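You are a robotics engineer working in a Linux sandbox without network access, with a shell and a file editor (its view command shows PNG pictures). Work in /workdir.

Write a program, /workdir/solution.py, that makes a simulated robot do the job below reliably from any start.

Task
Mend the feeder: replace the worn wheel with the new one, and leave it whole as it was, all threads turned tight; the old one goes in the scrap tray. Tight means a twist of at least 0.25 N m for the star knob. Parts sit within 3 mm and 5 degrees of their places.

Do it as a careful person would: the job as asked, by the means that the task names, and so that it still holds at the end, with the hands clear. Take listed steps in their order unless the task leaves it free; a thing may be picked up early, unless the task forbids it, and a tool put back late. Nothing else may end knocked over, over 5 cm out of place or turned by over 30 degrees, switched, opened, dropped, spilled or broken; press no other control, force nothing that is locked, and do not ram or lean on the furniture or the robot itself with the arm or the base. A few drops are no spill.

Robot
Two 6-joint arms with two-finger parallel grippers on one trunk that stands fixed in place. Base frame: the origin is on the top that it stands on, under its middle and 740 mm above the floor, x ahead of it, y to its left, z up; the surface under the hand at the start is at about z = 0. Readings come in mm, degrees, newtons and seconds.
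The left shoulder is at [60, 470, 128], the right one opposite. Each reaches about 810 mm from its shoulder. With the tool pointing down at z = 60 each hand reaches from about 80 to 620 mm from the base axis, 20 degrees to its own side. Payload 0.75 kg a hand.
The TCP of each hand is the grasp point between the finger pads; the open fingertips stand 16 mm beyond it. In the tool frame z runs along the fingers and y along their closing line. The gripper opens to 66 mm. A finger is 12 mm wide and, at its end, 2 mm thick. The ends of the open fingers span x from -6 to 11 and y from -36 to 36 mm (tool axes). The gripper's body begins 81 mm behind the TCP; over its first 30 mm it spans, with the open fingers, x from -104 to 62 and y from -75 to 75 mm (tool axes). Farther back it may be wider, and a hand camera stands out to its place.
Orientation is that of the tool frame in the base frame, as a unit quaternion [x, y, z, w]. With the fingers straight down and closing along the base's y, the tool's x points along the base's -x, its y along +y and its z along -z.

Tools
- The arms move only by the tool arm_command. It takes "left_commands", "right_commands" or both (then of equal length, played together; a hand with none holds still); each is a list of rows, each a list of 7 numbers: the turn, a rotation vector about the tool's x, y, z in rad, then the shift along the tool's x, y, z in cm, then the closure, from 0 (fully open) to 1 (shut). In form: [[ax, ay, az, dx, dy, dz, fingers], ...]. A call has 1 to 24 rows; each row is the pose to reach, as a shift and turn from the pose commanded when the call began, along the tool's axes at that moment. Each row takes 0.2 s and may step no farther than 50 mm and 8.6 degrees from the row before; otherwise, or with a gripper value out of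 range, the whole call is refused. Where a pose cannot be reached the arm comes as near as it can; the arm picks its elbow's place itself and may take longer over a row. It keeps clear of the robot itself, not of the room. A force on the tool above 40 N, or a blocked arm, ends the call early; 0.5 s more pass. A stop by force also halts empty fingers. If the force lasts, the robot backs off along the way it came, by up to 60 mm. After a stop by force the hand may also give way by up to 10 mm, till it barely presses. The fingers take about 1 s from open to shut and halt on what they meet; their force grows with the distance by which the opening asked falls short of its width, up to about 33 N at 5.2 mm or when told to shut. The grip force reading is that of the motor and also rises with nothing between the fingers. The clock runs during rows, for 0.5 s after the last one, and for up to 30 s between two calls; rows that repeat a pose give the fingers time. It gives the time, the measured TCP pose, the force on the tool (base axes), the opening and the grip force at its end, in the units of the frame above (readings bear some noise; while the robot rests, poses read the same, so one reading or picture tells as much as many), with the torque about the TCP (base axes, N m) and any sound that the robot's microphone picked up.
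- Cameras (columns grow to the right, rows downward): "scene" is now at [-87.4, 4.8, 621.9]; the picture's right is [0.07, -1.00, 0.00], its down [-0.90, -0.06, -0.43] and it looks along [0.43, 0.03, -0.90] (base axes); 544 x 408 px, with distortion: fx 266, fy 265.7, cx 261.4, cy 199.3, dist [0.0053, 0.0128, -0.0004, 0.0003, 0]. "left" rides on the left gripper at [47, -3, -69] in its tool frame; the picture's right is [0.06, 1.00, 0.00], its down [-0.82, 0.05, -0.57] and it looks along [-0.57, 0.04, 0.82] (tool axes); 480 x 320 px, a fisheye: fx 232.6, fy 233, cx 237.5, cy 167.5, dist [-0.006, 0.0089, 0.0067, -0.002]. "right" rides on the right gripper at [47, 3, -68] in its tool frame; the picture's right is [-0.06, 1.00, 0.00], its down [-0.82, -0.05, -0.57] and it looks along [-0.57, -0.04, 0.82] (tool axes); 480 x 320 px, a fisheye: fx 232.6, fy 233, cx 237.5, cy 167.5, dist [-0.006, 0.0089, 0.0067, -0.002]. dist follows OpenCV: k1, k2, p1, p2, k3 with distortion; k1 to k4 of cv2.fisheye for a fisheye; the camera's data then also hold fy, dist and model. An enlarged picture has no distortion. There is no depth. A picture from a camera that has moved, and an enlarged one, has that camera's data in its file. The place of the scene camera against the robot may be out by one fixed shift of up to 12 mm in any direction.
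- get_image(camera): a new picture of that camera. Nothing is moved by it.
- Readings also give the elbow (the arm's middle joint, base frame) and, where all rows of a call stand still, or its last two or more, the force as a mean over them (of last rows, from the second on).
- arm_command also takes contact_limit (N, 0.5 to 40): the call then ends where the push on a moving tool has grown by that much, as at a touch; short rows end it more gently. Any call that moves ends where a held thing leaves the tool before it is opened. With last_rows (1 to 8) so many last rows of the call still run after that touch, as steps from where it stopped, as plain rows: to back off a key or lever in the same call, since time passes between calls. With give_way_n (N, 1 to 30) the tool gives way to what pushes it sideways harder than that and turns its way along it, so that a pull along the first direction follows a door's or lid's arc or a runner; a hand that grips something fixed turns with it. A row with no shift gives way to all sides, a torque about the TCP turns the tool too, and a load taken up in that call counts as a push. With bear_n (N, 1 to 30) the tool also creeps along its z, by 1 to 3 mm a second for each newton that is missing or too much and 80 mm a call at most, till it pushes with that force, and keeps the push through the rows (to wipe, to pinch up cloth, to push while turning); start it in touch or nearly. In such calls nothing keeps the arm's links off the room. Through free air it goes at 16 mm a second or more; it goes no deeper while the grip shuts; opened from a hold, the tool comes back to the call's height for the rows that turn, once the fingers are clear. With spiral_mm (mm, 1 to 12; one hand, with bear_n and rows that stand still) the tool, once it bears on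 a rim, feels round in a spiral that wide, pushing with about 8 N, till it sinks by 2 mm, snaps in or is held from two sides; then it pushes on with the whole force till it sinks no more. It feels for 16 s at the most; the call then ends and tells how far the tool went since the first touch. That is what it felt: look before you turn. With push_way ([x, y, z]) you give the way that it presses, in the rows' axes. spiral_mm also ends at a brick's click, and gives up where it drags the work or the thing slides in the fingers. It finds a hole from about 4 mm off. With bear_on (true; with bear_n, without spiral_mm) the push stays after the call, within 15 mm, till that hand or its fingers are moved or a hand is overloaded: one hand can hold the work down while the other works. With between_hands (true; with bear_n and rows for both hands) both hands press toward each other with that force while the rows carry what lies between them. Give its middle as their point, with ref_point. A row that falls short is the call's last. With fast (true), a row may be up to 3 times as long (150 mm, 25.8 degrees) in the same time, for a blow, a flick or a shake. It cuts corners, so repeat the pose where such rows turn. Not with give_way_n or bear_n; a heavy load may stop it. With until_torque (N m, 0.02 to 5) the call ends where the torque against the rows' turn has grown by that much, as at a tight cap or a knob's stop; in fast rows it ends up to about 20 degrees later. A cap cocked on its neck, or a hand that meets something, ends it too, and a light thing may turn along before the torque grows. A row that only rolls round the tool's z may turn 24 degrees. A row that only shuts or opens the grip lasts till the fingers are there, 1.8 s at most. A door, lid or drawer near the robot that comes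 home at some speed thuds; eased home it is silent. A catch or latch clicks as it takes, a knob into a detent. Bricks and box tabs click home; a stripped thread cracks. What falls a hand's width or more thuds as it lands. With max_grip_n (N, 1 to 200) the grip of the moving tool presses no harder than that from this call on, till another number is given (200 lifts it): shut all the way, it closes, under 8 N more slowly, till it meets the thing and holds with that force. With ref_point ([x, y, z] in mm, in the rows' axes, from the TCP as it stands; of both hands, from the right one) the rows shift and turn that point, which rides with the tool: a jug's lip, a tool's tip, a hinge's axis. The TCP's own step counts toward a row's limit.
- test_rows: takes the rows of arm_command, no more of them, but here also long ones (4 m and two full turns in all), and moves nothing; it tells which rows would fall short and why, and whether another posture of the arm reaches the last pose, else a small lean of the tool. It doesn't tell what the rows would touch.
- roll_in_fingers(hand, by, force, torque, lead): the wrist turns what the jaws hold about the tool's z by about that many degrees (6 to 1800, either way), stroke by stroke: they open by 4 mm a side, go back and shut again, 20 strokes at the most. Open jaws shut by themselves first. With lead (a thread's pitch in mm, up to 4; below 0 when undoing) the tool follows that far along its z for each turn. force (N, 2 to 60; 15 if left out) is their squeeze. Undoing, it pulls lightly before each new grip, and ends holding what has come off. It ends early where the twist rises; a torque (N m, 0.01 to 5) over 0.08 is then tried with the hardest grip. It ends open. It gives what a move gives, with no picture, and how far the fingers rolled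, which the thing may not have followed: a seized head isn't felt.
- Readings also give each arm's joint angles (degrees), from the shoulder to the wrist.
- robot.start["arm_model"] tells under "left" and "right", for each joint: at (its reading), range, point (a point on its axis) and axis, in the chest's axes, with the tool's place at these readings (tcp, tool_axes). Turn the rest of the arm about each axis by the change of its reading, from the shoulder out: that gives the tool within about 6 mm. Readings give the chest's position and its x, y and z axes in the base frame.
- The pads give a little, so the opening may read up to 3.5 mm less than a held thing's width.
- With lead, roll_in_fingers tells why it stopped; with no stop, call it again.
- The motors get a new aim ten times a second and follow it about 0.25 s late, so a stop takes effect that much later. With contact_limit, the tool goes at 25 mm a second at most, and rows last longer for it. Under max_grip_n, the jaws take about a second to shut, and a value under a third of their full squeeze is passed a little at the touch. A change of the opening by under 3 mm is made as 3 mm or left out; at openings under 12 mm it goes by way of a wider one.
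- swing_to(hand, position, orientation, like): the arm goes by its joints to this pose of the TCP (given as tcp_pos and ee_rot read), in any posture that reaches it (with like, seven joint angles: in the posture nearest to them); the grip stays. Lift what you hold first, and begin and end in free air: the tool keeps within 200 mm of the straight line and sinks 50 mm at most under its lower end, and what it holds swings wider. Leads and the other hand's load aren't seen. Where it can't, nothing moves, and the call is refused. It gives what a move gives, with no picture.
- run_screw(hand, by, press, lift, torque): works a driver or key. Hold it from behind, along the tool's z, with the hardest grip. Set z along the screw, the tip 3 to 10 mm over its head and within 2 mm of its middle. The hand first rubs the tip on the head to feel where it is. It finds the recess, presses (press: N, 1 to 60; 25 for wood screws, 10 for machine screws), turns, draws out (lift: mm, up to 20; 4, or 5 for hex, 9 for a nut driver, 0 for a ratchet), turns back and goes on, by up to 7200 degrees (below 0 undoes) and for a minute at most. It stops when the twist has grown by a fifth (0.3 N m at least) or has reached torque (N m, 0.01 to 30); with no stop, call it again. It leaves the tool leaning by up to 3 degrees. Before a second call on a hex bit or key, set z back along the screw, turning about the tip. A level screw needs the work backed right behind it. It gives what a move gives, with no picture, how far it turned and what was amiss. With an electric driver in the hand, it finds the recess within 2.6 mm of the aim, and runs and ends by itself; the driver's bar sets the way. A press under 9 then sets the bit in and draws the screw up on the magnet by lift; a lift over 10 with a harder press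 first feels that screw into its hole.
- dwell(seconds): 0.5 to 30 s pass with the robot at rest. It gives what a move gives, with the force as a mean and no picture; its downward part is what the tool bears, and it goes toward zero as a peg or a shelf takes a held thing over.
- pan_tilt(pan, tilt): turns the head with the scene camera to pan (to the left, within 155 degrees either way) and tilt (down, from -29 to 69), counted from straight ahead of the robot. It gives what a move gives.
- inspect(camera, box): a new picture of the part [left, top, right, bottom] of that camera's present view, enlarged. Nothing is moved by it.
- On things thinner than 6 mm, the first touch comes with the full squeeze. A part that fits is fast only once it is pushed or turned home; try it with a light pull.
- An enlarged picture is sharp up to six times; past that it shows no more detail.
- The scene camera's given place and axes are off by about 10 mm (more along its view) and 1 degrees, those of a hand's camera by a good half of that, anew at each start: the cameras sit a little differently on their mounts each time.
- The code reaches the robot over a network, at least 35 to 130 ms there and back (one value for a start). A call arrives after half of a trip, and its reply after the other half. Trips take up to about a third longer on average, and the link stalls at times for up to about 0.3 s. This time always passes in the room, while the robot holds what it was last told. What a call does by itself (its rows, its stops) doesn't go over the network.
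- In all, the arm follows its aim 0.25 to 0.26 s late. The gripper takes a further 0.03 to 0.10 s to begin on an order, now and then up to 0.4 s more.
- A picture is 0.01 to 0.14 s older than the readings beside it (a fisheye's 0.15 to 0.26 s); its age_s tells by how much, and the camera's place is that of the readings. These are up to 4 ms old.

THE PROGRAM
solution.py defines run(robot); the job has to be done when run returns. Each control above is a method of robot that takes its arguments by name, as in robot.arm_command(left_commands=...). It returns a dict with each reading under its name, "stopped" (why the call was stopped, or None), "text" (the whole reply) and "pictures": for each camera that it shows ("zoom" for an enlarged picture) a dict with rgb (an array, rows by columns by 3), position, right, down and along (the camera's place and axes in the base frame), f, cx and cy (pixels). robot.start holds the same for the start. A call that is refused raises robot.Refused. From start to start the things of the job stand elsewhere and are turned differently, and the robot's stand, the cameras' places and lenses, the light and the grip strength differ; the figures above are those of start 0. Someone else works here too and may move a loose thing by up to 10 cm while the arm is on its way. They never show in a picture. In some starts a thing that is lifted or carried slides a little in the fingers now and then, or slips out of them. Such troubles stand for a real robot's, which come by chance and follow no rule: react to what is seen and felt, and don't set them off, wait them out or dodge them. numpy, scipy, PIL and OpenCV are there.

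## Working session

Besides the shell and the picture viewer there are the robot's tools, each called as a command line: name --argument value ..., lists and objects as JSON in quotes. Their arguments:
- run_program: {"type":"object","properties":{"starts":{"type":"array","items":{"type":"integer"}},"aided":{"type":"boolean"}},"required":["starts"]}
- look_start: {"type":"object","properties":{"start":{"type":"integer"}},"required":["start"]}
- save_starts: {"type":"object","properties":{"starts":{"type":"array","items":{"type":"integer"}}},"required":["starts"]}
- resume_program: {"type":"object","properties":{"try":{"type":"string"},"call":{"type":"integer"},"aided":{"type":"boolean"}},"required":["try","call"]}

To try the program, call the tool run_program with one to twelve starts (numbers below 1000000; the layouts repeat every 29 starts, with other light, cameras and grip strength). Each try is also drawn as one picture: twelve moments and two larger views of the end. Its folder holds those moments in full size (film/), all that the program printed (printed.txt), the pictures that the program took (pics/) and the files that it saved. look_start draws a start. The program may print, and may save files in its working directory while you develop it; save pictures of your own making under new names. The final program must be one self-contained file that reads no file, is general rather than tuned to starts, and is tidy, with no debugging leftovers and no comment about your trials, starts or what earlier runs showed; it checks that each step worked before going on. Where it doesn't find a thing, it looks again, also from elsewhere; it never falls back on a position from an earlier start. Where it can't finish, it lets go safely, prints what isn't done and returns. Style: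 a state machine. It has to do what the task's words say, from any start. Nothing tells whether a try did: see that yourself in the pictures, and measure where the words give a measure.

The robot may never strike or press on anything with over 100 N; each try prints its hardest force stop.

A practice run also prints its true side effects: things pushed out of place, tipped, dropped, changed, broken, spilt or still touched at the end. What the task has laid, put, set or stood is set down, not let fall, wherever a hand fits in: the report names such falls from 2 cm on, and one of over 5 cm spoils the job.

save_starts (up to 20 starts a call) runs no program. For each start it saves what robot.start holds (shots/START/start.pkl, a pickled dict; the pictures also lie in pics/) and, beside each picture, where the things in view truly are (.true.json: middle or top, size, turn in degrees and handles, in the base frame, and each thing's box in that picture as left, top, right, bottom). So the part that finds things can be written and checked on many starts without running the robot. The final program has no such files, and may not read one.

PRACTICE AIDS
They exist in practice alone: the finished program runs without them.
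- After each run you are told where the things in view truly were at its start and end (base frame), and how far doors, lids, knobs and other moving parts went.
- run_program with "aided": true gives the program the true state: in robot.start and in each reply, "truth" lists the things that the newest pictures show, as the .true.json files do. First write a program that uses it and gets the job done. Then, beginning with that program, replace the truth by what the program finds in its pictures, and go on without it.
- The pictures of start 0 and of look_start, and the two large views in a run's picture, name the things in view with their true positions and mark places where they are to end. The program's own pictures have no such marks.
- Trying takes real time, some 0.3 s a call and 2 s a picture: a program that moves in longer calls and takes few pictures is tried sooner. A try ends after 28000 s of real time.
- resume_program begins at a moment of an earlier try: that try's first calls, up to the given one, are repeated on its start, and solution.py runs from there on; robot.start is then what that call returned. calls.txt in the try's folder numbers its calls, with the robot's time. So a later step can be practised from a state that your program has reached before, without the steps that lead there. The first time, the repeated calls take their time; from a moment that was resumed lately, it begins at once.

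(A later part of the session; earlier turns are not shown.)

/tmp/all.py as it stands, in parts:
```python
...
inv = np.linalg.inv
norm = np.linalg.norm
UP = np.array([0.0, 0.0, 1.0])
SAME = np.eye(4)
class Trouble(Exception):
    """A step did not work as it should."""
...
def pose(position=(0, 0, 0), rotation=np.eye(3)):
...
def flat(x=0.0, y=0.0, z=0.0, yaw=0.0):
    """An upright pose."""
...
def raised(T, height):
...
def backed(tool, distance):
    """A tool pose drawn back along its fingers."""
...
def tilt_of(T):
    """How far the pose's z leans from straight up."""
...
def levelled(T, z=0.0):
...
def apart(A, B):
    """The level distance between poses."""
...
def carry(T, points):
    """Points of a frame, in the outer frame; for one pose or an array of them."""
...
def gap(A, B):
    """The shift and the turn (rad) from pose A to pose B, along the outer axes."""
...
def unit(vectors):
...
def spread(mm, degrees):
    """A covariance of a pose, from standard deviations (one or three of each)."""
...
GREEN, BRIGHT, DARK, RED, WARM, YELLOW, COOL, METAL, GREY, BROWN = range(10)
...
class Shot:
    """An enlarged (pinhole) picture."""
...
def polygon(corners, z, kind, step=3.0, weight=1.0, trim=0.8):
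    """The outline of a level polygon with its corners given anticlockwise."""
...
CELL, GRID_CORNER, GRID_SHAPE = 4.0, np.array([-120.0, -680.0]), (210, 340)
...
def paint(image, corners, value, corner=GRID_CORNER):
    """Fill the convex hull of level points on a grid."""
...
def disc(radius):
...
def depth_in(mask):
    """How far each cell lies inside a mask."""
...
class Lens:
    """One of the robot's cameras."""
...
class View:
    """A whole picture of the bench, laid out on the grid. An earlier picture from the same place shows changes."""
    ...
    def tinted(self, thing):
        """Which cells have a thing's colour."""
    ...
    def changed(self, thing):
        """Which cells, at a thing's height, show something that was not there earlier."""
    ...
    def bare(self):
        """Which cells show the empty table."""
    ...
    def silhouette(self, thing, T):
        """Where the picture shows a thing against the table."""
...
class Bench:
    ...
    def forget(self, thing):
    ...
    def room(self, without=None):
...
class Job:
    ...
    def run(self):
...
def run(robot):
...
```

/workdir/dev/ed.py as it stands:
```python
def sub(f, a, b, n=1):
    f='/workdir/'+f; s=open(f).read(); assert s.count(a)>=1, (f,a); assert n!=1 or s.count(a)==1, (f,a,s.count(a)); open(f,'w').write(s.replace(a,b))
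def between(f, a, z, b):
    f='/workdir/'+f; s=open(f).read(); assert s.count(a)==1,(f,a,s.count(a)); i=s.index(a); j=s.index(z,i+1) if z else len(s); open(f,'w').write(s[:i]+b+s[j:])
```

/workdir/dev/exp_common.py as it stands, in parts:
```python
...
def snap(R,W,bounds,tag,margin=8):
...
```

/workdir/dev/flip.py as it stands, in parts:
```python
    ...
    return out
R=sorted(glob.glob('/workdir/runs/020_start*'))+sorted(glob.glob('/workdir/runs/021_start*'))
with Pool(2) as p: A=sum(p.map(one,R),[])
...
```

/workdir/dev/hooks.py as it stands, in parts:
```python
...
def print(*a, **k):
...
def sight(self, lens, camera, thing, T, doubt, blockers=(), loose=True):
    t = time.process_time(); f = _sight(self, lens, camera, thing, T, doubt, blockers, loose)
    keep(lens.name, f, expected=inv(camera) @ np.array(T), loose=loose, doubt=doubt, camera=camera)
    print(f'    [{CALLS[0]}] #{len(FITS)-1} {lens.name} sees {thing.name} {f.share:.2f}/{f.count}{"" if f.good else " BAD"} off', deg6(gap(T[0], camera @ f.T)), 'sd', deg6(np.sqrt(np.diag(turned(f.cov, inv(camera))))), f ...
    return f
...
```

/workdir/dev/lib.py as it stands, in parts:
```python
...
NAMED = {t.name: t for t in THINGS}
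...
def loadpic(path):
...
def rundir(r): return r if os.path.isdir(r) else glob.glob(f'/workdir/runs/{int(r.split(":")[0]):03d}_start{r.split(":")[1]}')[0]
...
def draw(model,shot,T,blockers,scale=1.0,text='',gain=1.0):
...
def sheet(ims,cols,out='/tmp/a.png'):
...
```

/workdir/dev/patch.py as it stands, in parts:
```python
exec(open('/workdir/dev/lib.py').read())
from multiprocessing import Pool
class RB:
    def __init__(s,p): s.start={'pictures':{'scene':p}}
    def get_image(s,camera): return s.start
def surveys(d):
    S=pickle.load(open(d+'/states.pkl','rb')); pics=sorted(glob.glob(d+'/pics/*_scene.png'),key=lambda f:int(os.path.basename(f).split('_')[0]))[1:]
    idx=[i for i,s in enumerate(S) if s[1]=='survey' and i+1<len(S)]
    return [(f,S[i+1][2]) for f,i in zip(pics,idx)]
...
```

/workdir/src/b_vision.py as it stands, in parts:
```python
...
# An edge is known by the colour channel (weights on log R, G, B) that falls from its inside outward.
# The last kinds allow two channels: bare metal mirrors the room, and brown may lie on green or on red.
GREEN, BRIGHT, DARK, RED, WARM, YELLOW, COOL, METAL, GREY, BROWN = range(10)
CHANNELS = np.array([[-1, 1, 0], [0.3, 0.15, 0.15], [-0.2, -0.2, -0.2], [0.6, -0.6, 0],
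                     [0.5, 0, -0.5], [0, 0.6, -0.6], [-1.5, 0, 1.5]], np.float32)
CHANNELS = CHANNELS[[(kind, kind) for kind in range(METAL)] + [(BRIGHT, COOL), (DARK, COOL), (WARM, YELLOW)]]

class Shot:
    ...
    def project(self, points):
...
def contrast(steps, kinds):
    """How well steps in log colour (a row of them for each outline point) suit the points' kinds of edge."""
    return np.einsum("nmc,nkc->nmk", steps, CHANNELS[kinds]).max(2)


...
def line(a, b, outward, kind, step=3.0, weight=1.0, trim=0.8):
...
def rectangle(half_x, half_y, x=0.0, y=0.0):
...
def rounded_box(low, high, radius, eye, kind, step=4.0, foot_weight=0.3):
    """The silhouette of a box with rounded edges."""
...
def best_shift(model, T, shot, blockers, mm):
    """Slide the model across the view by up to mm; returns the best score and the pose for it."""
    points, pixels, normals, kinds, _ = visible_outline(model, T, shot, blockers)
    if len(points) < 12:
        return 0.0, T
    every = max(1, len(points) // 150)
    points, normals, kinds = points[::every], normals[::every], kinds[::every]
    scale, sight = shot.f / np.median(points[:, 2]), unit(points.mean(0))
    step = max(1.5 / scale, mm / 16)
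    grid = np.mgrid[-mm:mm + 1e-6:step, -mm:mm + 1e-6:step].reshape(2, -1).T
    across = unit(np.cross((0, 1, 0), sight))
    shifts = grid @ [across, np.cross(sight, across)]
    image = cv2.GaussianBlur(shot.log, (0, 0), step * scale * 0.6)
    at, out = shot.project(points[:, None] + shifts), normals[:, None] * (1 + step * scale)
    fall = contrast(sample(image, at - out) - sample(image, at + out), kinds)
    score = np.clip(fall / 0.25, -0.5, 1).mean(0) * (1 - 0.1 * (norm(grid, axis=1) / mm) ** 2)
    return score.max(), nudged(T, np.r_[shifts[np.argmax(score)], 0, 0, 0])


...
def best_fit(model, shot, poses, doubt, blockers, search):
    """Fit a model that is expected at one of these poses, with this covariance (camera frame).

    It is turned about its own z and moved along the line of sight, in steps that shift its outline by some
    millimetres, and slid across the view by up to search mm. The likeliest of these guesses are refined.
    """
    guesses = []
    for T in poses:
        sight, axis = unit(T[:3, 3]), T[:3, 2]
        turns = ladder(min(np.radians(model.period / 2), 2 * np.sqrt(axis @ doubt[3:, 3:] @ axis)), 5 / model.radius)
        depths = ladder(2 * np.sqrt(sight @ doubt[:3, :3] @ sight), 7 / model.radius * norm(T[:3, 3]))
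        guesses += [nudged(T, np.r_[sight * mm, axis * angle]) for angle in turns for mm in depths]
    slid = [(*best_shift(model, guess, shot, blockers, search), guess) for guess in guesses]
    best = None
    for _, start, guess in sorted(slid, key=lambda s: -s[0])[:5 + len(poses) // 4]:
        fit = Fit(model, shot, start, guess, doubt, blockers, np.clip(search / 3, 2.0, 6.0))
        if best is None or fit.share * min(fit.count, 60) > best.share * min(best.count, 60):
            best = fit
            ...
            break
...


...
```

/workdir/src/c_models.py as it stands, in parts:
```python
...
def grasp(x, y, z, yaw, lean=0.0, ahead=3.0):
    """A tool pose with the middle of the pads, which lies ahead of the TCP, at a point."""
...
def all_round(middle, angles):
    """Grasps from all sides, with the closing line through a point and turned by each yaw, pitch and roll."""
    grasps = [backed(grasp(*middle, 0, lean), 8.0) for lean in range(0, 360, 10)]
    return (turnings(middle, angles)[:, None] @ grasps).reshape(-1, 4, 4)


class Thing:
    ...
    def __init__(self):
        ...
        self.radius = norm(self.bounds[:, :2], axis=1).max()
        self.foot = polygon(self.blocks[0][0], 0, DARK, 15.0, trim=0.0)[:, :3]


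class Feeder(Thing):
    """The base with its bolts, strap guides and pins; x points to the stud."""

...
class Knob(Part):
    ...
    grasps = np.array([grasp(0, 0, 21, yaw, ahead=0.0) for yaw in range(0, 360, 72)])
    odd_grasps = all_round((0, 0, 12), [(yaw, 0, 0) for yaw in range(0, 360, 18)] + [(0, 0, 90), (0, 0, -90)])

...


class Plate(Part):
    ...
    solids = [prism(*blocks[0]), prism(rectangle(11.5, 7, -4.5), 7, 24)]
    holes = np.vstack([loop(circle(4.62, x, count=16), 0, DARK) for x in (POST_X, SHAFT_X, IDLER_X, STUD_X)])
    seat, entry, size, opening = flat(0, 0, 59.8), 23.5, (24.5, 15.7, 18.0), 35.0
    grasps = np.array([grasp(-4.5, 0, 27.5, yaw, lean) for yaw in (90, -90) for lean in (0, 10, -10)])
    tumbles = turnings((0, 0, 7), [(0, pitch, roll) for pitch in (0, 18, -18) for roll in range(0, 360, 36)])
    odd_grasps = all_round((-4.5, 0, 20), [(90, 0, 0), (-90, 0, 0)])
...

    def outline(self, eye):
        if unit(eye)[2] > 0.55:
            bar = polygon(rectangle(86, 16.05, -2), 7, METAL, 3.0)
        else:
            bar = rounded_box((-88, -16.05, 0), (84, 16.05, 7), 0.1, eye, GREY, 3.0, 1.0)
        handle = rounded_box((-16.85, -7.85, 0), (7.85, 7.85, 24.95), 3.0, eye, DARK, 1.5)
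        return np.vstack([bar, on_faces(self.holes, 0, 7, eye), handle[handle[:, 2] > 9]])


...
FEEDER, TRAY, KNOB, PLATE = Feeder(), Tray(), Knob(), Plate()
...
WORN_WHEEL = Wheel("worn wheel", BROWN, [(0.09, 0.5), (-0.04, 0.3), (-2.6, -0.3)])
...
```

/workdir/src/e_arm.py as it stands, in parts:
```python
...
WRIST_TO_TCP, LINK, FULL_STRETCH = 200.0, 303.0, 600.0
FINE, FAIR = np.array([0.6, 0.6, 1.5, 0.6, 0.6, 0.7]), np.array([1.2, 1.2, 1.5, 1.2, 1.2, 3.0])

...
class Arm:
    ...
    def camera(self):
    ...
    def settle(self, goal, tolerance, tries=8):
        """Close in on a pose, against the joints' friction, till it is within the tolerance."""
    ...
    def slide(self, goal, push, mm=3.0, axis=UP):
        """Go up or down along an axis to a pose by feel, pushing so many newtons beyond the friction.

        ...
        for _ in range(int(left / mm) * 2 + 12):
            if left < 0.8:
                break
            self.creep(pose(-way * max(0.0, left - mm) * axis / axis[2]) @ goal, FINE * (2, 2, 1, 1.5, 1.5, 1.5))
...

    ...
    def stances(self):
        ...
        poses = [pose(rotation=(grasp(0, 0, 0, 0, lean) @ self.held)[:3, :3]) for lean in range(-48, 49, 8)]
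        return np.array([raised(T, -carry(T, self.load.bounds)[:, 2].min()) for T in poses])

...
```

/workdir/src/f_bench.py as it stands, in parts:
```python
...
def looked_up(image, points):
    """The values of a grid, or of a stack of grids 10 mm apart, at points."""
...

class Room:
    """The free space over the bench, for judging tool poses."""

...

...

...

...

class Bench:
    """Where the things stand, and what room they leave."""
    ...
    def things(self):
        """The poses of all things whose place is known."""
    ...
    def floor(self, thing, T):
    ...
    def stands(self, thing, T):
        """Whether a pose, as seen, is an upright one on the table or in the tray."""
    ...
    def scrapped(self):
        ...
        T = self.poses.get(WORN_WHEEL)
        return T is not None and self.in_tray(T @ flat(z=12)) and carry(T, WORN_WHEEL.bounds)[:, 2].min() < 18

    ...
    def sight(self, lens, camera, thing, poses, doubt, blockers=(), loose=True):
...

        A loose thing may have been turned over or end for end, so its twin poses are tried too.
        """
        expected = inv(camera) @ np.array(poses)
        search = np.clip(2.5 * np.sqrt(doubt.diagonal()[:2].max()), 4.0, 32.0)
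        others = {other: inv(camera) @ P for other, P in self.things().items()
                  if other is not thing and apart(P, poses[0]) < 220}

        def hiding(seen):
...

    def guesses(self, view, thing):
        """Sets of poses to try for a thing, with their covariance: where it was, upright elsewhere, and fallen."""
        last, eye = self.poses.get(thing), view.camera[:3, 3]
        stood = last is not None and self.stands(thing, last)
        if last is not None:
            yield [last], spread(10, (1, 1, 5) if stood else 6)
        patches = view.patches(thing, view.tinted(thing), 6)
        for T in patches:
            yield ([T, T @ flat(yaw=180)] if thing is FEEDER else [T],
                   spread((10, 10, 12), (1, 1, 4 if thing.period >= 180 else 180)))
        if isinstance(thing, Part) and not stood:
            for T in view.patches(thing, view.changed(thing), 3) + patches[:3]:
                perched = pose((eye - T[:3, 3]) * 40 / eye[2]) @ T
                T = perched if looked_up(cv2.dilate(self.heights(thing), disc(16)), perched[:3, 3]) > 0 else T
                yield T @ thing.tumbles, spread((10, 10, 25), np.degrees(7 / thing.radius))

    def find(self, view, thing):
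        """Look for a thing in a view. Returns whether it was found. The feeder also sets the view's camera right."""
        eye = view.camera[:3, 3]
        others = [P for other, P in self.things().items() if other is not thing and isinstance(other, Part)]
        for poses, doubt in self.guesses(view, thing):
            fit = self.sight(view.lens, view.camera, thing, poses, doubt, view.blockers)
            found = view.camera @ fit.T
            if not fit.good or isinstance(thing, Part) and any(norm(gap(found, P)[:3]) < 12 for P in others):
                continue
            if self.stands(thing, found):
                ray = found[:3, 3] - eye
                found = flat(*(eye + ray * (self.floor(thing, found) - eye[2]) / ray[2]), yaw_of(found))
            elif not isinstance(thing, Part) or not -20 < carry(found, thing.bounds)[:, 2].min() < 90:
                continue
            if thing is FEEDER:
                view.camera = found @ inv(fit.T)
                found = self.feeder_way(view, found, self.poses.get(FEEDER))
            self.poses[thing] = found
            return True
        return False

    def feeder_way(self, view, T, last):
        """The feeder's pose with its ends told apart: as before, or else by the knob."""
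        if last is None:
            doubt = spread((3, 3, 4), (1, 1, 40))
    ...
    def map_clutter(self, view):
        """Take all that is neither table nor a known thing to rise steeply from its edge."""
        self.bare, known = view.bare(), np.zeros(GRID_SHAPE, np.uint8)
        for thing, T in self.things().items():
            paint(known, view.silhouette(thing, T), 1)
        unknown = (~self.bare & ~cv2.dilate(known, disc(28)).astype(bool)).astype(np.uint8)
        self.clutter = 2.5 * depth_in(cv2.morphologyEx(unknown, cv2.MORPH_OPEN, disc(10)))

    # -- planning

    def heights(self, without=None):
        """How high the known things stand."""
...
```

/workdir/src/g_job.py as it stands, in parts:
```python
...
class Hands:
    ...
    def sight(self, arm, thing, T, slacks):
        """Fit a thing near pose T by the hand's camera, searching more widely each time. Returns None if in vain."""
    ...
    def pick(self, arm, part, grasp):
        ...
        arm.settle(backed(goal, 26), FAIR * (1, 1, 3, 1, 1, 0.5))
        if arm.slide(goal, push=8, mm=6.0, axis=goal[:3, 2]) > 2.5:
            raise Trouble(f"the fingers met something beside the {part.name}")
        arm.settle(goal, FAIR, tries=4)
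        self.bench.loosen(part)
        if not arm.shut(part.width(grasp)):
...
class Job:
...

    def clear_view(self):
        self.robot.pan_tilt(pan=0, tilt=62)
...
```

View /tmp/a.png

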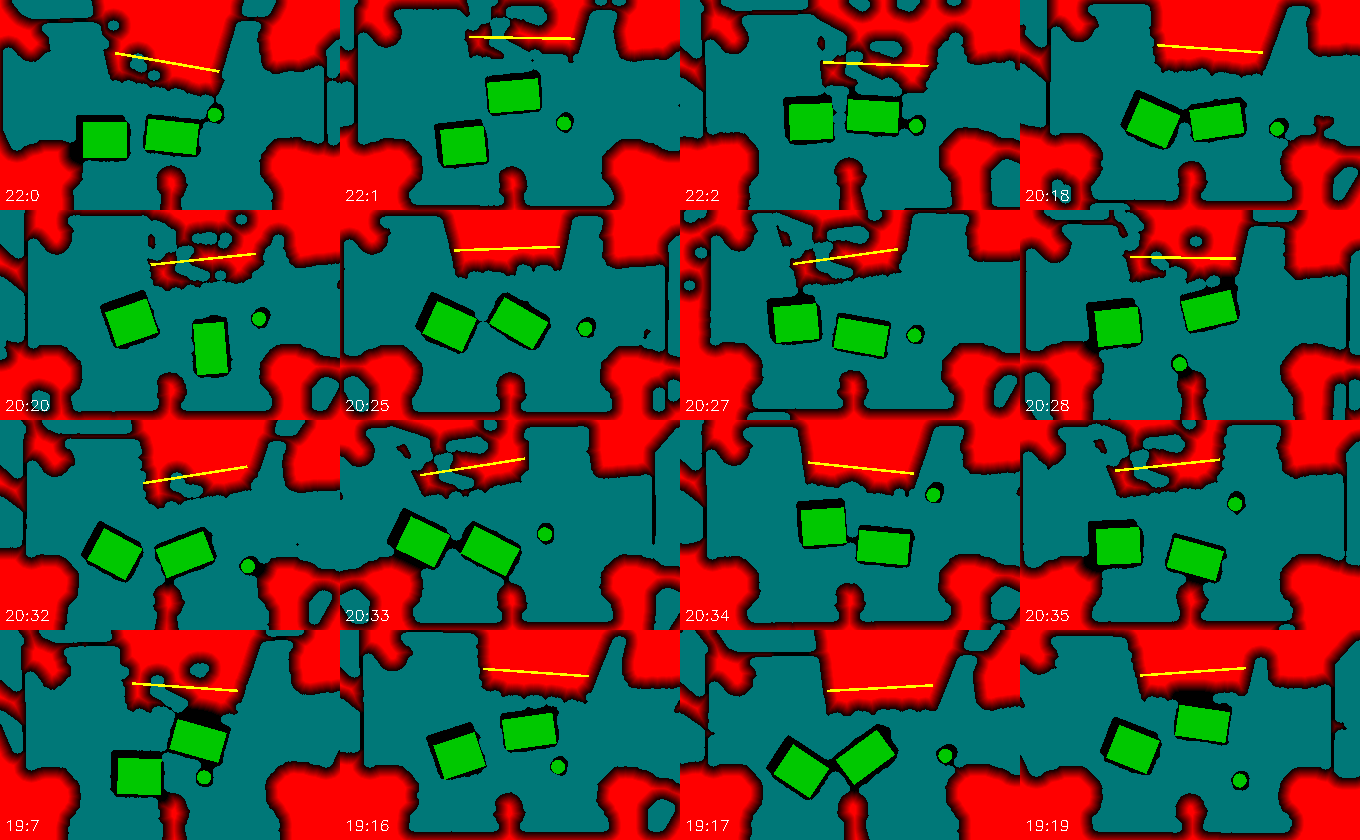

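```bash
cd /workdir; python3 - <<'E'
exec(open('/workdir/dev/ed.py').read())
f='src/c_models.py'
sub(f,'''    grasps = [backed(grasp(*middle, 0, lean), 8.0) for lean in range(0, 360, 10)]
''','''    grasps = [backed(grasp(*middle, 0, lean), mm) for mm in (8, 13) for lean in range(0, 360, 10)]
''')
sub(f,"odd_grasps = all_round((0, 0, 12), [(yaw, 0, 0) for yaw in range(0, 360, 18)]","odd_grasps = all_round((0, 0, 11), [(yaw, 0, 0) for yaw in range(0, 360, 18)]")
f='src/f_bench.py'
between(f,'    def guesses(self','    def feeder_way','''    def guesses(self, view, thing):
        """Sets of poses to try for a thing, with their covariance: where it was, upright elsewhere, and fallen."""
        last, eye, likely = self.poses.get(thing), view.camera[:3, 3], self.clutter < 120
        stood = last is not None and self.stands(thing, last)
        if last is not None:
            yield [last], spread(10, (1, 1, 5) if stood else 6)
        patches = view.patches(thing, view.tinted(thing) & likely, 6)
        for T in patches:
            yield ([T, T @ flat(yaw=180)] if thing is FEEDER else [T],
                   spread((10, 10, 12), (1, 1, 4 if thing.period >= 180 else 180)))
        if isinstance(thing, Part) and not stood:
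            heights = cv2.dilate(self.heights(thing), disc(16))
            for T in view.patches(thing, view.changed(thing) & likely, 3) or patches[:2]:
                perched = pose((eye - T[:3, 3]) * 40 / eye[2]) @ T
                for T in [perched, T] if looked_up(heights, perched[:3, 3]) > 0 else [T]:
                    yield T @ thing.tumbles, spread((10, 10, 25), np.degrees(7 / thing.radius))

    def find(self, view, thing):
        """Look for a thing in a view. Returns whether it was found. The feeder also sets the view's camera right."""
        others = [P for other, P in self.things().items() if other is not thing and isinstance(other, Part)]
        fits = []
        for poses, doubt in self.guesses(view, thing):
            fit = self.sight(view.lens, view.camera, thing, poses, doubt, view.blockers)
            seen = view.camera @ fit.T
            if isinstance(thing, Part):
                possible = -20 < lowest(thing, seen) < 90 and all(norm(gap(seen, P)[:3]) > 12 for P in others)
            else:
                possible = self.stands(thing, seen)
            if fit.good and possible:
                fits.append(fit)
                if fit.share > thing.least_share + 0.15:
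                    break
        if not fits:
            return False
        fit = max(fits, key=lambda fit: fit.share)
        found = self.grounded(thing, view.camera @ fit.T, view.camera[:3, 3])
        if thing is FEEDER:
            view.camera = found @ inv(fit.T)
            found = self.feeder_way(view, found, self.poses.get(FEEDER))
        self.poses[thing] = found
        return True

    def grounded(self, thing, T, eye):
        """A pose seen from afar, moved along the line of sight till the thing rests, if it nearly does."""
        T = levelled(T, T[2, 3]) if self.stands(thing, T) else T
        ray, drop = T[:3, 3] - eye, self.floor(thing, T) - lowest(thing, T)
        return pose(ray * drop / ray[2]) @ T if self.stands(thing, T) or drop > -10 else T

''')
sub(f,'''class Room:''','''def lowest(thing, T):
    return carry(T, thing.bounds)[:, 2].min()


class Room:''')
sub(f,"carry(T, WORN_WHEEL.bounds)[:, 2].min() < 18","lowest(WORN_WHEEL, T) < 18")
sub(f,'''        others = {other: inv(camera) @ P for other, P in self.things().items()
                  if other is not thing and apart(P, poses[0]) < 220}
''','''        on_top = loose and isinstance(thing, Part) and lowest(thing, poses[0]) > 20
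        others = {other: inv(camera) @ P for other, P in self.things().items()
                  if other is not thing and apart(P, poses[0]) < 220 and not on_top}
''')
sub(f,'''        A loose thing may have been turned over or end for end, so its twin poses are tried too.
''','''        A loose thing may have been turned over or end for end, so its twin poses are tried too. A loose part that
        lies on top of other things is taken not to be hidden by them.
''')
between(f,'        self.bare, known = view.bare()','    # -- planning','''        bare, known = view.bare(), np.zeros(GRID_SHAPE, np.uint8)
        for thing, T in self.things().items():
            paint(known, view.silhouette(thing, T), 1)
        apart_from_known = cv2.dilate(known, disc(28)) == 0
        unknown = cv2.morphologyEx(np.uint8(~bare & apart_from_known), cv2.MORPH_OPEN, disc(10))
        unknown = (cv2.morphologyEx(unknown, cv2.MORPH_CLOSE, disc(44)) > 0) & apart_from_known
        self.bare, self.clutter = bare & ~unknown, 2.5 * depth_in(unknown)

''')
f='src/e_arm.py'
sub(f,"return np.array([raised(T, -carry(T, self.load.bounds)[:, 2].min()) for T in poses])","return np.array([raised(T, -self.load.lowest(T)) for T in poses])")
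f='src/f_bench.py'
sub(f,'''def lowest(thing, T):
    return carry(T, thing.bounds)[:, 2].min()


''','')
sub(f,"lowest(WORN_WHEEL, T)","WORN_WHEEL.lowest(T)")
sub(f,"lowest(thing, ","thing.lowest(",3)
f='src/c_models.py'
sub(f,'''        self.foot = polygon(self.blocks[0][0], 0, DARK, 15.0, trim=0.0)[:, :3]
''','''        self.foot = polygon(self.blocks[0][0], 0, DARK, 15.0, trim=0.0)[:, :3]

    def lowest(self, T):
        return carry(T, self.bounds)[:, 2].min()
''')
f='src/g_job.py'
sub(f,'''        if arm.slide(goal, push=8, mm=6.0, axis=goal[:3, 2]) > 2.5:
            raise Trouble(f"the fingers met something beside the {part.name}")
        arm.settle(goal, FAIR, tries=4)
''','''        left = arm.slide(goal, push=8, mm=6.0, axis=goal[:3, 2])
        if left > 4:
            raise Trouble(f"the fingers met something beside the {part.name}")
        arm.settle(goal if left < ARRIVED else backed(goal, left + 2), FAIR, tries=4)
''')
f='src/e_arm.py'
sub(f,"            if left < 0.8:\n","            if left < ARRIVED:\n")
sub(f,'''FINE, FAIR =''','''# Tolerances: for a slide, and for poses (x, y, z and the turns about them).
ARRIVED = 0.8
FINE, FAIR =''')
E
cat > dev/maps2.py <<'E'
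exec(open('/workdir/dev/lib.py').read())
class RB:
    def __init__(s,p): s.start={'pictures':{'scene':p}}
    def get_image(s,camera): return s.start
ims=[]
for r in sys.argv[1:]:
    S=pickle.load(open(rundir(r)+'/states.pkl','rb')); sn=[s for s in S if s[1] not in('clear_view','survey')][0][2]
    b=Bench([]); b.poses={NAMED[k]:T for k,T in sn['poses'].items()}
    pics=[p for p in sorted(glob.glob(rundir(r)+'/pics/*scene.png'))]; calls=open(rundir(r)+'/calls.txt').read().split('\n')
    pic=loadpic(pics[int(os.environ.get('K',1))]); b.map_clutter(View(Lens(RB(pic),'scene')))
    im=np.dstack([b.bare*120,b.bare*120,np.clip(b.clutter*2.0,0,255)]).astype(np.uint8)
    for k,T in sn['poses'].items(): paint(im,carry(T,NAMED[k].bounds),(0,200,0))
    im=im[::-1,::-1].copy(); cv2.putText(im,r,(4,200),0,0.5,(255,255,255),1); ims.append(im)
sheet(ims,4)
E
ls runs/020_start20/pics | grep scene.png | head; sed -n 1,12p runs/020_start20/calls.txt | cut -c1-80; cat dev/patch.py | head -12
```

```text
000_scene.png
012_scene.png
270_scene.png
318_scene.png
414_scene.png
447_scene.png
504_scene.png
558_scene.png
834_scene.png
1 1.2 s pan_tilt
2 2.6 s arm_command
3 3.6 s arm_command
4 4.4 s swing_to
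5 6.8 s arm_command
6 8.2 s arm_command
7 9.1 s arm_command
8 9.9 s swing_to
9 12.3 s arm_command
10 12.4 s get_image
11 12.7 s inspect
12 13.6 s inspect
exec(open('/workdir/dev/lib.py').read())
from multiprocessing import Pool
class RB:
    def __init__(s,p): s.start={'pictures':{'scene':p}}
    def get_image(s,camera): return s.start
def surveys(d):
    S=pickle.load(open(d+'/states.pkl','rb')); pics=sorted(glob.glob(d+'/pics/*_scene.png'),key=lambda f:int(os.path.basename(f).split('_')[0]))[1:]
    idx=[i for i,s in enumerate(S) if s[1]=='survey' and i+1<len(S)]
    return [(f,S[i+1][2]) for f,i in zip(pics,idx)]
def one(d):
    out=[]
    for f,snap in surveys(d):
```

```bash
cd /workdir; python3 dev/maps2.py 22:0 22:1 22:2 20:18 20:20 20:25 20:27 20:28 20:32 20:33 20:34 20:35 19:7 19:16 19:17 19:19
```

```text
(no output)
```

View /tmp/a.png

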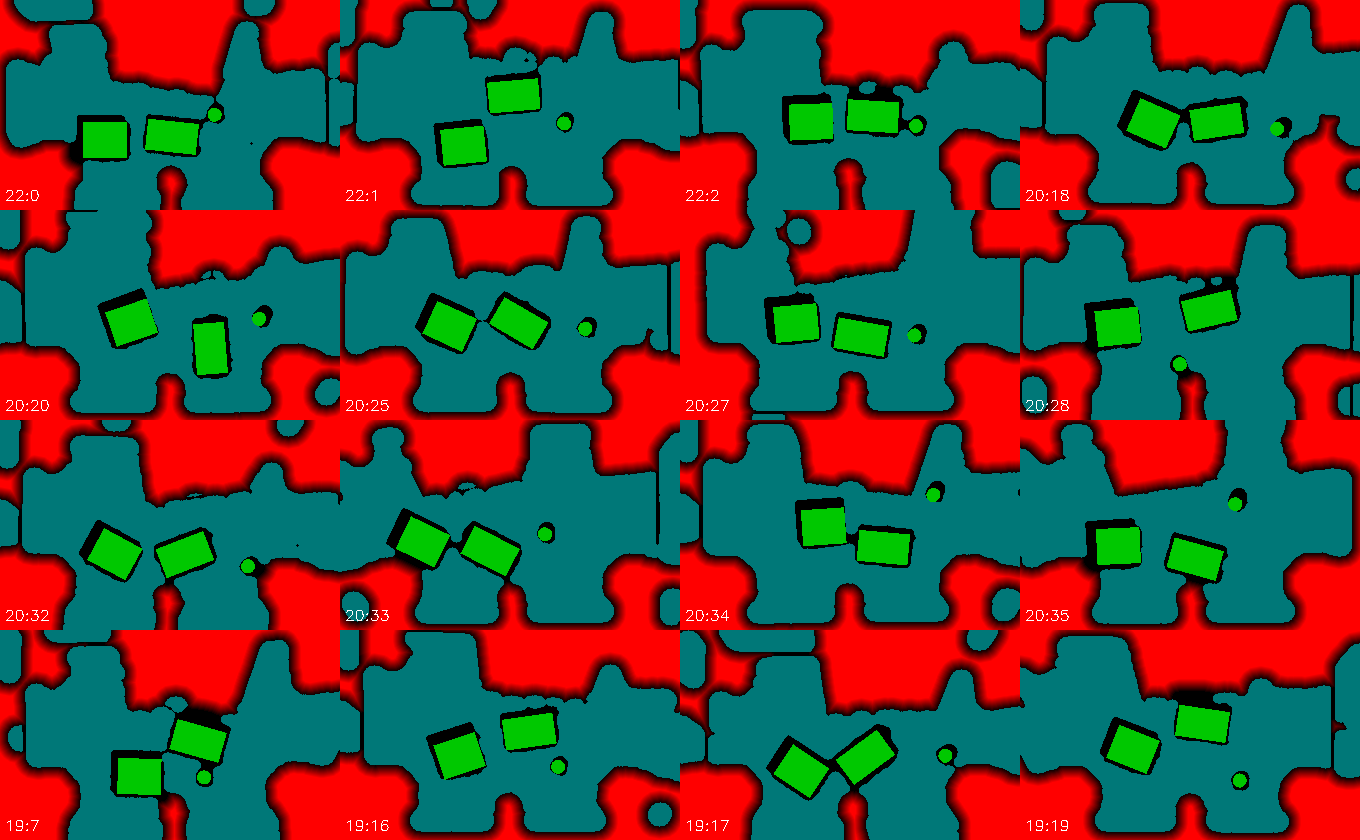

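```bash
cd /workdir; cat > dev/fallen.py <<'E'
exec(open('/workdir/dev/lib.py').read())
from multiprocessing import Pool
class RB:
    def __init__(s,p): s.start={'pictures':{'scene':p}}
    def get_image(s,camera): return s.start
def bench_of(snap):
    b=Bench([]); b.poses={NAMED[k]:T for k,T in snap['poses'].items()}; b.seated={NAMED[k] for k in snap['seated']}; return b
def one(a):
    tag,s,d=a; th=NAMED[s['name']]; b=bench_of(s['snap']); b.forget(th)
    lens=Lens(RB(s['whole']),'scene'); shot=Shot(dict(rgb=s['raw'],f=s['f'],cx=s['centre'][0],cy=s['centre'][1])); shot.raw=s['raw']
    pics=sorted(glob.glob(d+'/pics/*_scene.png'),key=lambda f:int(os.path.basename(f).split('_')[0])); ims=[loadpic(p) for p in pics]
    k=int(np.argmin([np.abs(i['rgb'].astype(int)-s['whole']['rgb']).mean() for i in ims])); early=View(Lens(RB(ims[max(k-2,1)]),'scene')).log
    lens.shoot=lambda *a:shot; v=View(lens,s['camera'],earlier=early); eye=s['camera'][:3,3]
    G=b.guesses; log=[]
    def near(view,thing):
        for poses,doubt in G(view,thing):
            p=poses[0][:3,3]+th.level*UP; c=eye+(s['c']-eye)*(p[2]-eye[2])/(s['c'][2]-eye[2])
            if norm(p-c)<35: log.append(f'{len(poses)}@{poses[0][2,3]:.0f}'); yield poses,doubt
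    b.guesses=near; S=b.sight; F=[]
    def sight(*a): F.append(S(*a)); log.append(f'{F[-1].share:.2f}/{F[-1].count}'); return F[-1]
    b.sight=sight; t=time.process_time(); ok=b.find(v,th)
    T=b.poses.get(th,SAME); mid=carry(T,[(th.bounds.min(0)+th.bounds.max(0))/2])[0]
    print(tag,th.name,ok,' '.join(log),f'tilt {tilt_of(T):.0f} true {s["truth"]["tilt"]}','off',(mid-s['c']).round(),f'{time.process_time()-t:.1f}s')
    if not F: return np.zeros((9,9,3),np.uint8)
    f=max(F,key=lambda f:f.share*f.good+f.share*f.count/1e4); return draw(th,shot,f.T,f.blockers,300/shot.size[0],f'{tag} {f.share:.2f}')
A=[(f'{d.split("start")[-1]}.{k}',s,d) for d in sorted(glob.glob('/workdir/runs/021_start*')) for k,s in enumerate(pickle.load(open(d+'/shots.pkl','rb')))]
if sys.argv[1:]: A=[a for a in A if a[0] in sys.argv[1:] or a[1]['name'].split()[-1] in sys.argv[1:]]
if len(A)==1:
    import cProfile,pstats; cProfile.run('one(A[0])','/tmp/prof'); pstats.Stats('/tmp/prof').sort_stats('tottime').print_stats(10)
else:
    with Pool(2) as p: sheet(p.map(one,A,1),5)
E
python3 dev/fallen.py 1.1 | cut -c1-150 | grep -v '^$'
```

```text
1.1 bridge plate False 1@0 0.36/75 30@0 0.69/109 tilt 0 true 114 off [-165.  -25.   -0.] 29.0s
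Thu Dec 31 01:49:40 2026    /tmp/prof
         1971043 function calls (1971030 primitive calls) in 30.652 seconds
   Ordered by: internal time
   List reduced from 401 to 10 due to restriction <10>
   ncalls  tottime  percall  cumtime  percall filename:lineno(function)
      804   11.078    0.014   11.078    0.014 {built-in method numpy._core._multiarray_umath.c_einsum}
   121307    6.355    0.000    6.355    0.000 {method 'reduce' of 'numpy.ufunc' objects}
      635    2.857    0.004   28.542    0.045 /tmp/all.py:307(best_shift)
     1784    2.529    0.001    2.529    0.001 {remap}
     3047    2.310    0.001    2.310    0.001 /tmp/all.py:148(project)
      638    1.145    0.002    1.145    0.002 {GaussianBlur}
     1608    0.639    0.000    1.359    0.001 /tmp/all.py:263(hidden)
     1316    0.541    0.000    1.218    0.001 /tmp/all.py:222(rounded_box)
       32    0.423    0.013    0.423    0.013 {imread}
       60    0.297    0.005    0.297    0.005 {filter2D}
```

```bash
cd /workdir; python3 - <<'E'
exec(open('/workdir/dev/ed.py').read())
sub('src/b_vision.py','''    return np.einsum("nmc,nkc->nmk", steps, CHANNELS[kinds]).max(2)
''','''    falls = steps @ CHANNELS[kinds].transpose(0, 2, 1)
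    return np.maximum(falls[..., 0], falls[..., 1])
''')
sub('src/b_vision.py','''    at, out = shot.project(points[:, None] + shifts), normals[:, None] * (1 + step * scale)
''','''    at, out = shot.project(np.float32(points)[:, None] + np.float32(shifts)), normals[:, None] * (1 + step * scale)
''')
E
python3 dev/fallen.py 1.1 | cut -c1-150 | grep -v '^$' | head -14
```

```text
1.1 bridge plate False 1@0 0.36/75 30@0 0.69/109 tilt 0 true 114 off [-165.  -25.   -0.] 13.1s
Thu Dec 31 01:50:03 2026    /tmp/prof
         1963807 function calls (1963794 primitive calls) in 13.741 seconds
   Ordered by: internal time
   List reduced from 398 to 10 due to restriction <10>
   ncalls  tottime  percall  cumtime  percall filename:lineno(function)
      635    2.917    0.005   12.169    0.019 /tmp/all.py:308(best_shift)
     1784    2.271    0.001    2.271    0.001 {remap}
     3047    2.157    0.001    2.157    0.001 /tmp/all.py:148(project)
      638    1.153    0.002    1.153    0.002 {GaussianBlur}
   120503    0.822    0.000    0.822    0.000 {method 'reduce' of 'numpy.ufunc' objects}
     1608    0.641    0.000    1.378    0.001 /tmp/all.py:264(hidden)
     1316    0.551    0.000    1.253    0.001 /tmp/all.py:223(rounded_box)
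      804    0.544    0.001    0.547    0.001 /tmp/all.py:157(contrast)
```

```bash
cd /workdir; python3 dev/fallen.py | cut -c1-170
```

```text
0.1 new wheel True 1@0 0.32/38 46@40 0.77/116 46@0 0.92/82 tilt 90 true 90 off [-0.  1.  1.] 7.5s
1.0 new wheel True 1@0 0.00/0 46@40 1.00/84 tilt 92 true 90 off [-1.  1.  0.] 3.6s
1.2 star knob False 1@0 1.00/32 tilt 0 true 180 off [-306.  112.  -30.] 0.2s
2.0 star knob True 1@0 0.28/36 46@0 0.70/101 tilt 92 true 90 off [ 2. -2.  1.] 2.7s
2.1 new wheel True 1@0 0.00/0 46@40 1.00/86 tilt 92 true 90 off [-2. -1.  1.] 3.6s
2.2 bridge plate True 30@40 0.64/136 30@0 0.78/63 tilt 107 true 108 off [ 19.  -9. -28.] 15.7s
3.1 worn wheel False 1@0 0.00/0 tilt 0 true 0 off [-168.   44.  -34.] 0.1s
3.2 new wheel True 1@0 0.58/84 46@0 0.91/136 tilt 29 true 29 off [-0.  0.  0.] 4.1s
6.1 worn wheel False 1@0 0.00/0 46@40 0.66/99 46@0 0.48/16 tilt 0 true 0 off [-175.  -18.  -34.] 4.9s
9.1 worn wheel False  tilt 0 true 0 off [-191.  -64.  -34.] 0.0s
9.2 new wheel True 1@0 0.24/28 46@40 0.63/92 46@0 0.90/86 tilt 92 true 90 off [-2. -1.  1.] 7.2s
0.0 star knob True 1@0 0.33/43 46@0 0.86/121 tilt 91 true 90 off [-1.  1.  2.] 3.3s
0.2 worn wheel True 1@0 0.16/23 46@0 0.91/79 tilt 92 true 90 off [-2. -1.  1.] 4.2s
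1.1 bridge plate False 1@0 0.36/75 30@0 0.69/109 tilt 0 true 114 off [-165.  -25.   -0.] 11.8s
3.0 bridge plate False 30@40 0.51/87 30@0 0.48/42 tilt 0 true 110 off [-232.   89.  -30.] 16.4s
3.3 star knob False  tilt 0 true 27 off [-160.  217.   -3.] 0.0s
6.0 star knob True 1@0 1.00/39 46@40 0.96/141 tilt 178 true 180 off [ 1. -1. -6.] 2.9s
9.0 bridge plate True 1@0 0.65/17 30@40 0.97/226 tilt 14 true 14 off [-0. -0.  2.] 10.8s
9.3 star knob True 1@0 0.42/51 46@0 0.83/118 tilt 90 true 90 off [-4.  1.  2.] 3.2s
```

View /tmp/a.png

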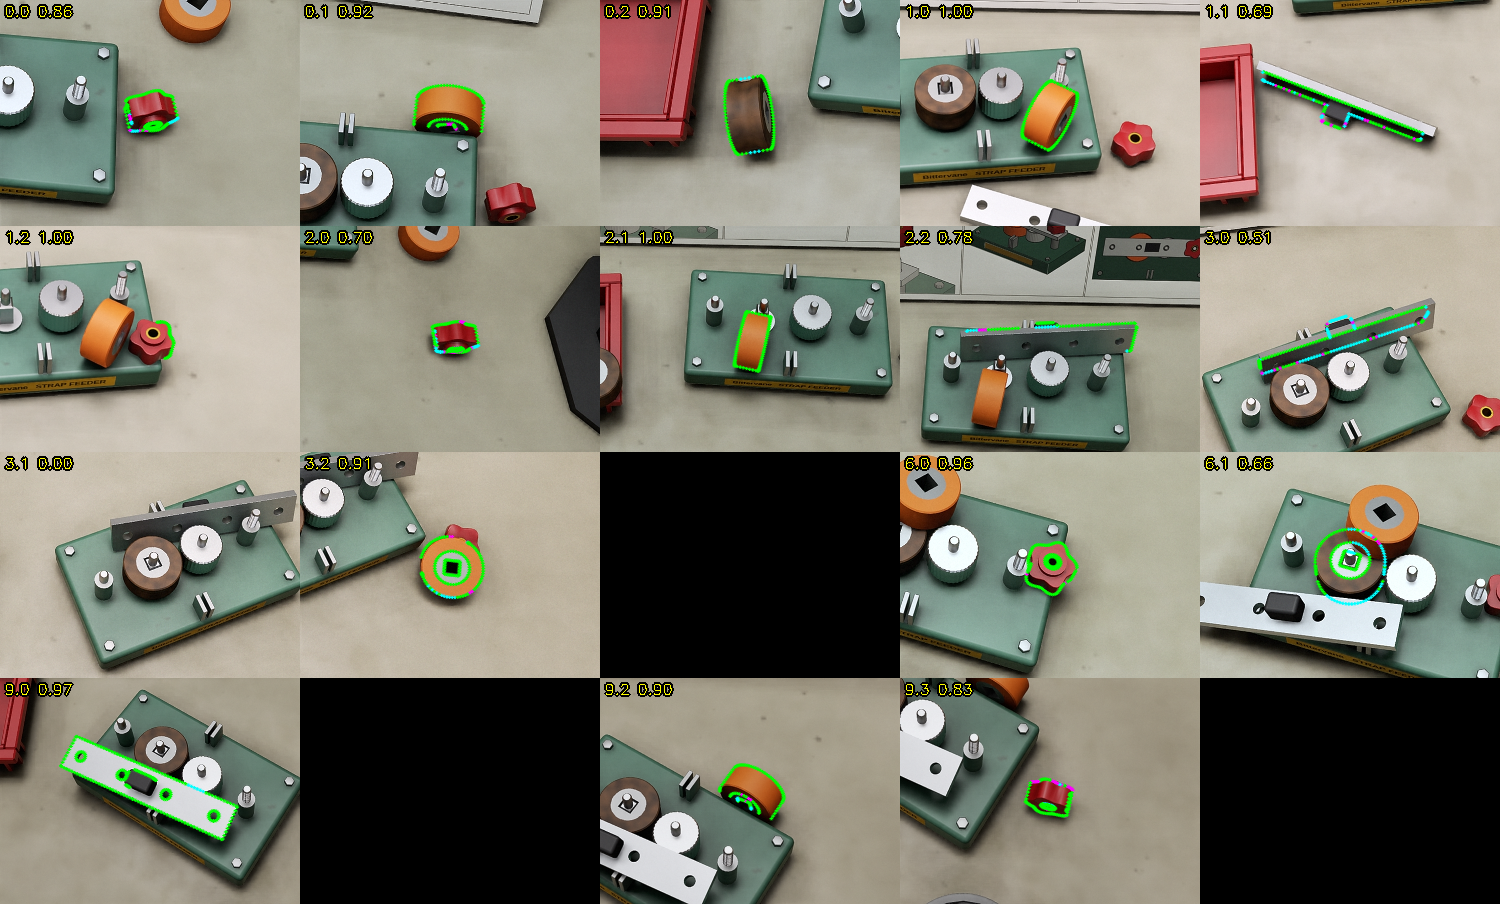

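```bash
cd /workdir; python3 - <<'E'
exec(open('/workdir/dev/ed.py').read())
sub('src/b_vision.py','METAL, GREY, BROWN = range(10)','METAL, BROWN, EITHER = range(10)')
sub('src/b_vision.py','[(BRIGHT, COOL), (DARK, COOL), (WARM, YELLOW)]','[(BRIGHT, COOL), (WARM, YELLOW), (BRIGHT, DARK)]')
sub('src/b_vision.py','''# The last kinds allow two channels: bare metal mirrors the room, and brown may lie on green or on red.''','''# The last kinds allow two channels: brown may lie on green or on red, and bare metal mirrors the room.''')
sub('src/c_models.py','''        if unit(eye)[2] > 0.55:
            bar = polygon(rectangle(86, 16.05, -2), 7, METAL, 3.0)
        else:
            bar = rounded_box((-88, -16.05, 0), (84, 16.05, 7), 0.1, eye, GREY, 3.0, 1.0)
        handle = rounded_box((-16.85, -7.85, 0), (7.85, 7.85, 24.95), 3.0, eye, DARK, 1.5)
''','''        bar = self.top if unit(eye)[2] > 0.55 else self.box
        handle = rounded_box((-16.85, -7.85, 0), (7.85, 7.85, 24.95), 3.0, eye, DARK, 1.5)
''')
sub('src/c_models.py','''    holes = np.vstack(''','''    top = polygon(rectangle(86, 16.05, -2), 7, METAL)
    box = np.vstack([polygon(rectangle(86, 16.05, -2), z, EITHER) for z in (0, 7)]
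                    + [line((x, y, 0), (x, y, 7), (x, y, 0), EITHER, 1.0) for x, y in rectangle(86, 16.05, -2)])
    holes = np.vstack(''')
E
sed -i 's#300/shot.size#float(os.environ.get("S",300))/shot.size#; s#sheet(p.map(one,A,1),5)#sheet(p.map(one,A,1),int(os.environ.get("C",5)))#' dev/fallen.py; S=640 C=2 python3 dev/fallen.py plate | cut -c1-170
```

```text
2.2 bridge plate True 30@40 0.66/200 30@0 0.87/33 tilt 106 true 108 off [-0.  1. -0.] 16.6s
9.0 bridge plate True 1@0 0.65/17 30@40 0.95/333 tilt 162 true 14 off [  3.  -4. -13.] 11.8s
```

View /tmp/a.png

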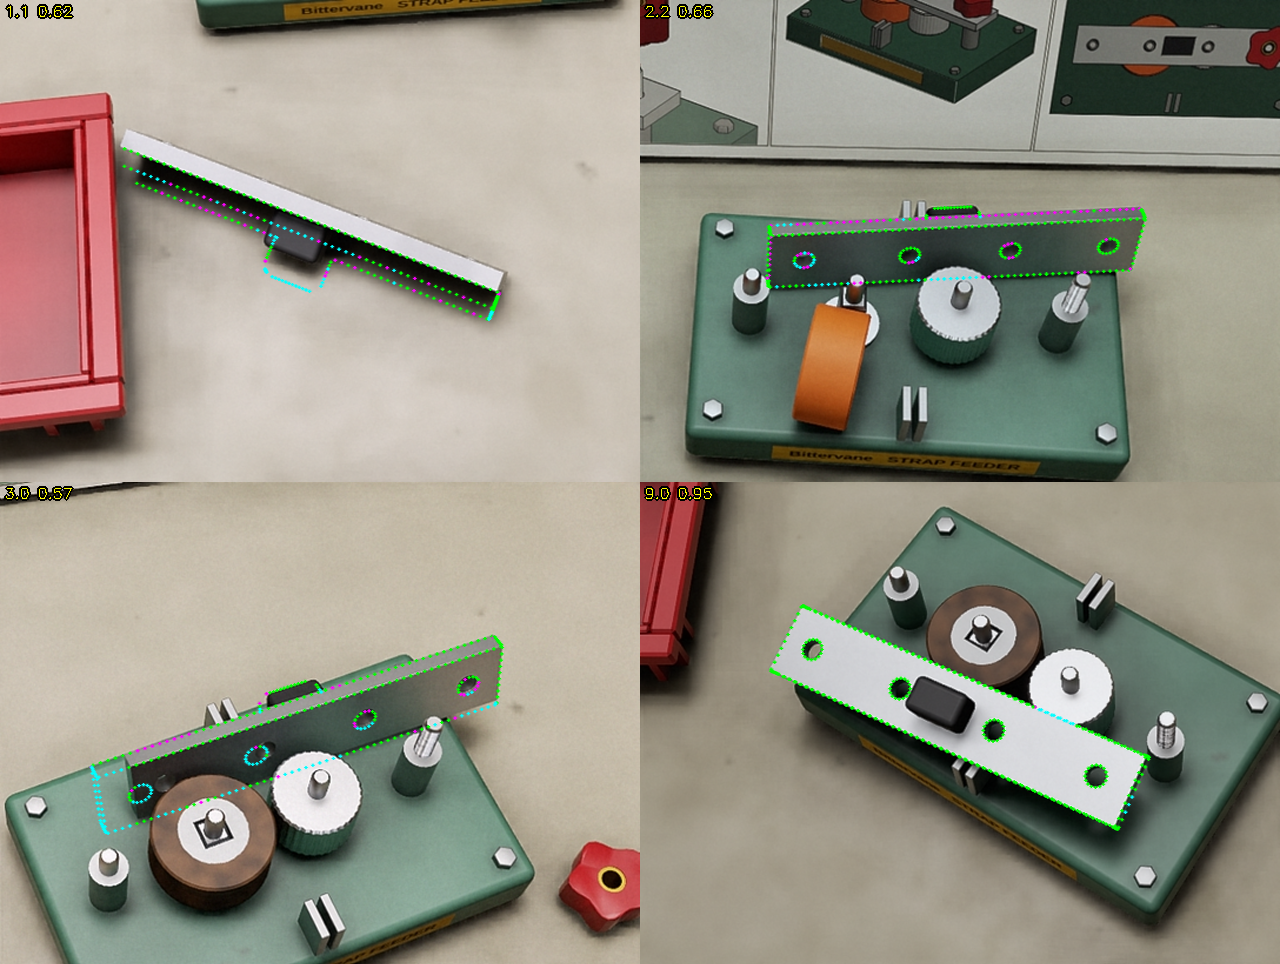

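```bash
cd /workdir; python3 - <<'E'
exec(open('/workdir/dev/ed.py').read())
sub('src/c_models.py','for roll in range(0, 360, 36)])','for roll in range(-110, 111, 22)])')
sub('src/c_models.py','for pitch in (0, 18, -18)','for pitch in (0, 15, -15)')
sub('src/b_vision.py','[:5 + len(poses) // 4]','[:5 + 2 * len(poses)]')
E
S=640 C=2 python3 dev/fallen.py plate 2>&1 | cut -c1-170
```

```text
1.1 bridge plate False 1@0 0.36/75 33@9 0.64/201 tilt 0 true 114 off [-165.  -25.   -0.] 15.8s
3.0 bridge plate True 33@49 0.81/261 33@9 0.72/191 tilt 109 true 110 off [-2.  0.  1.] 21.3s
2.2 bridge plate True 33@49 0.66/200 33@9 0.57/59 tilt 106 true 108 off [-1.  1. -0.] 18.6s
9.0 bridge plate True 1@0 0.65/17 33@49 0.97/226 tilt 14 true 14 off [-0. -0.  2.] 13.0s
```

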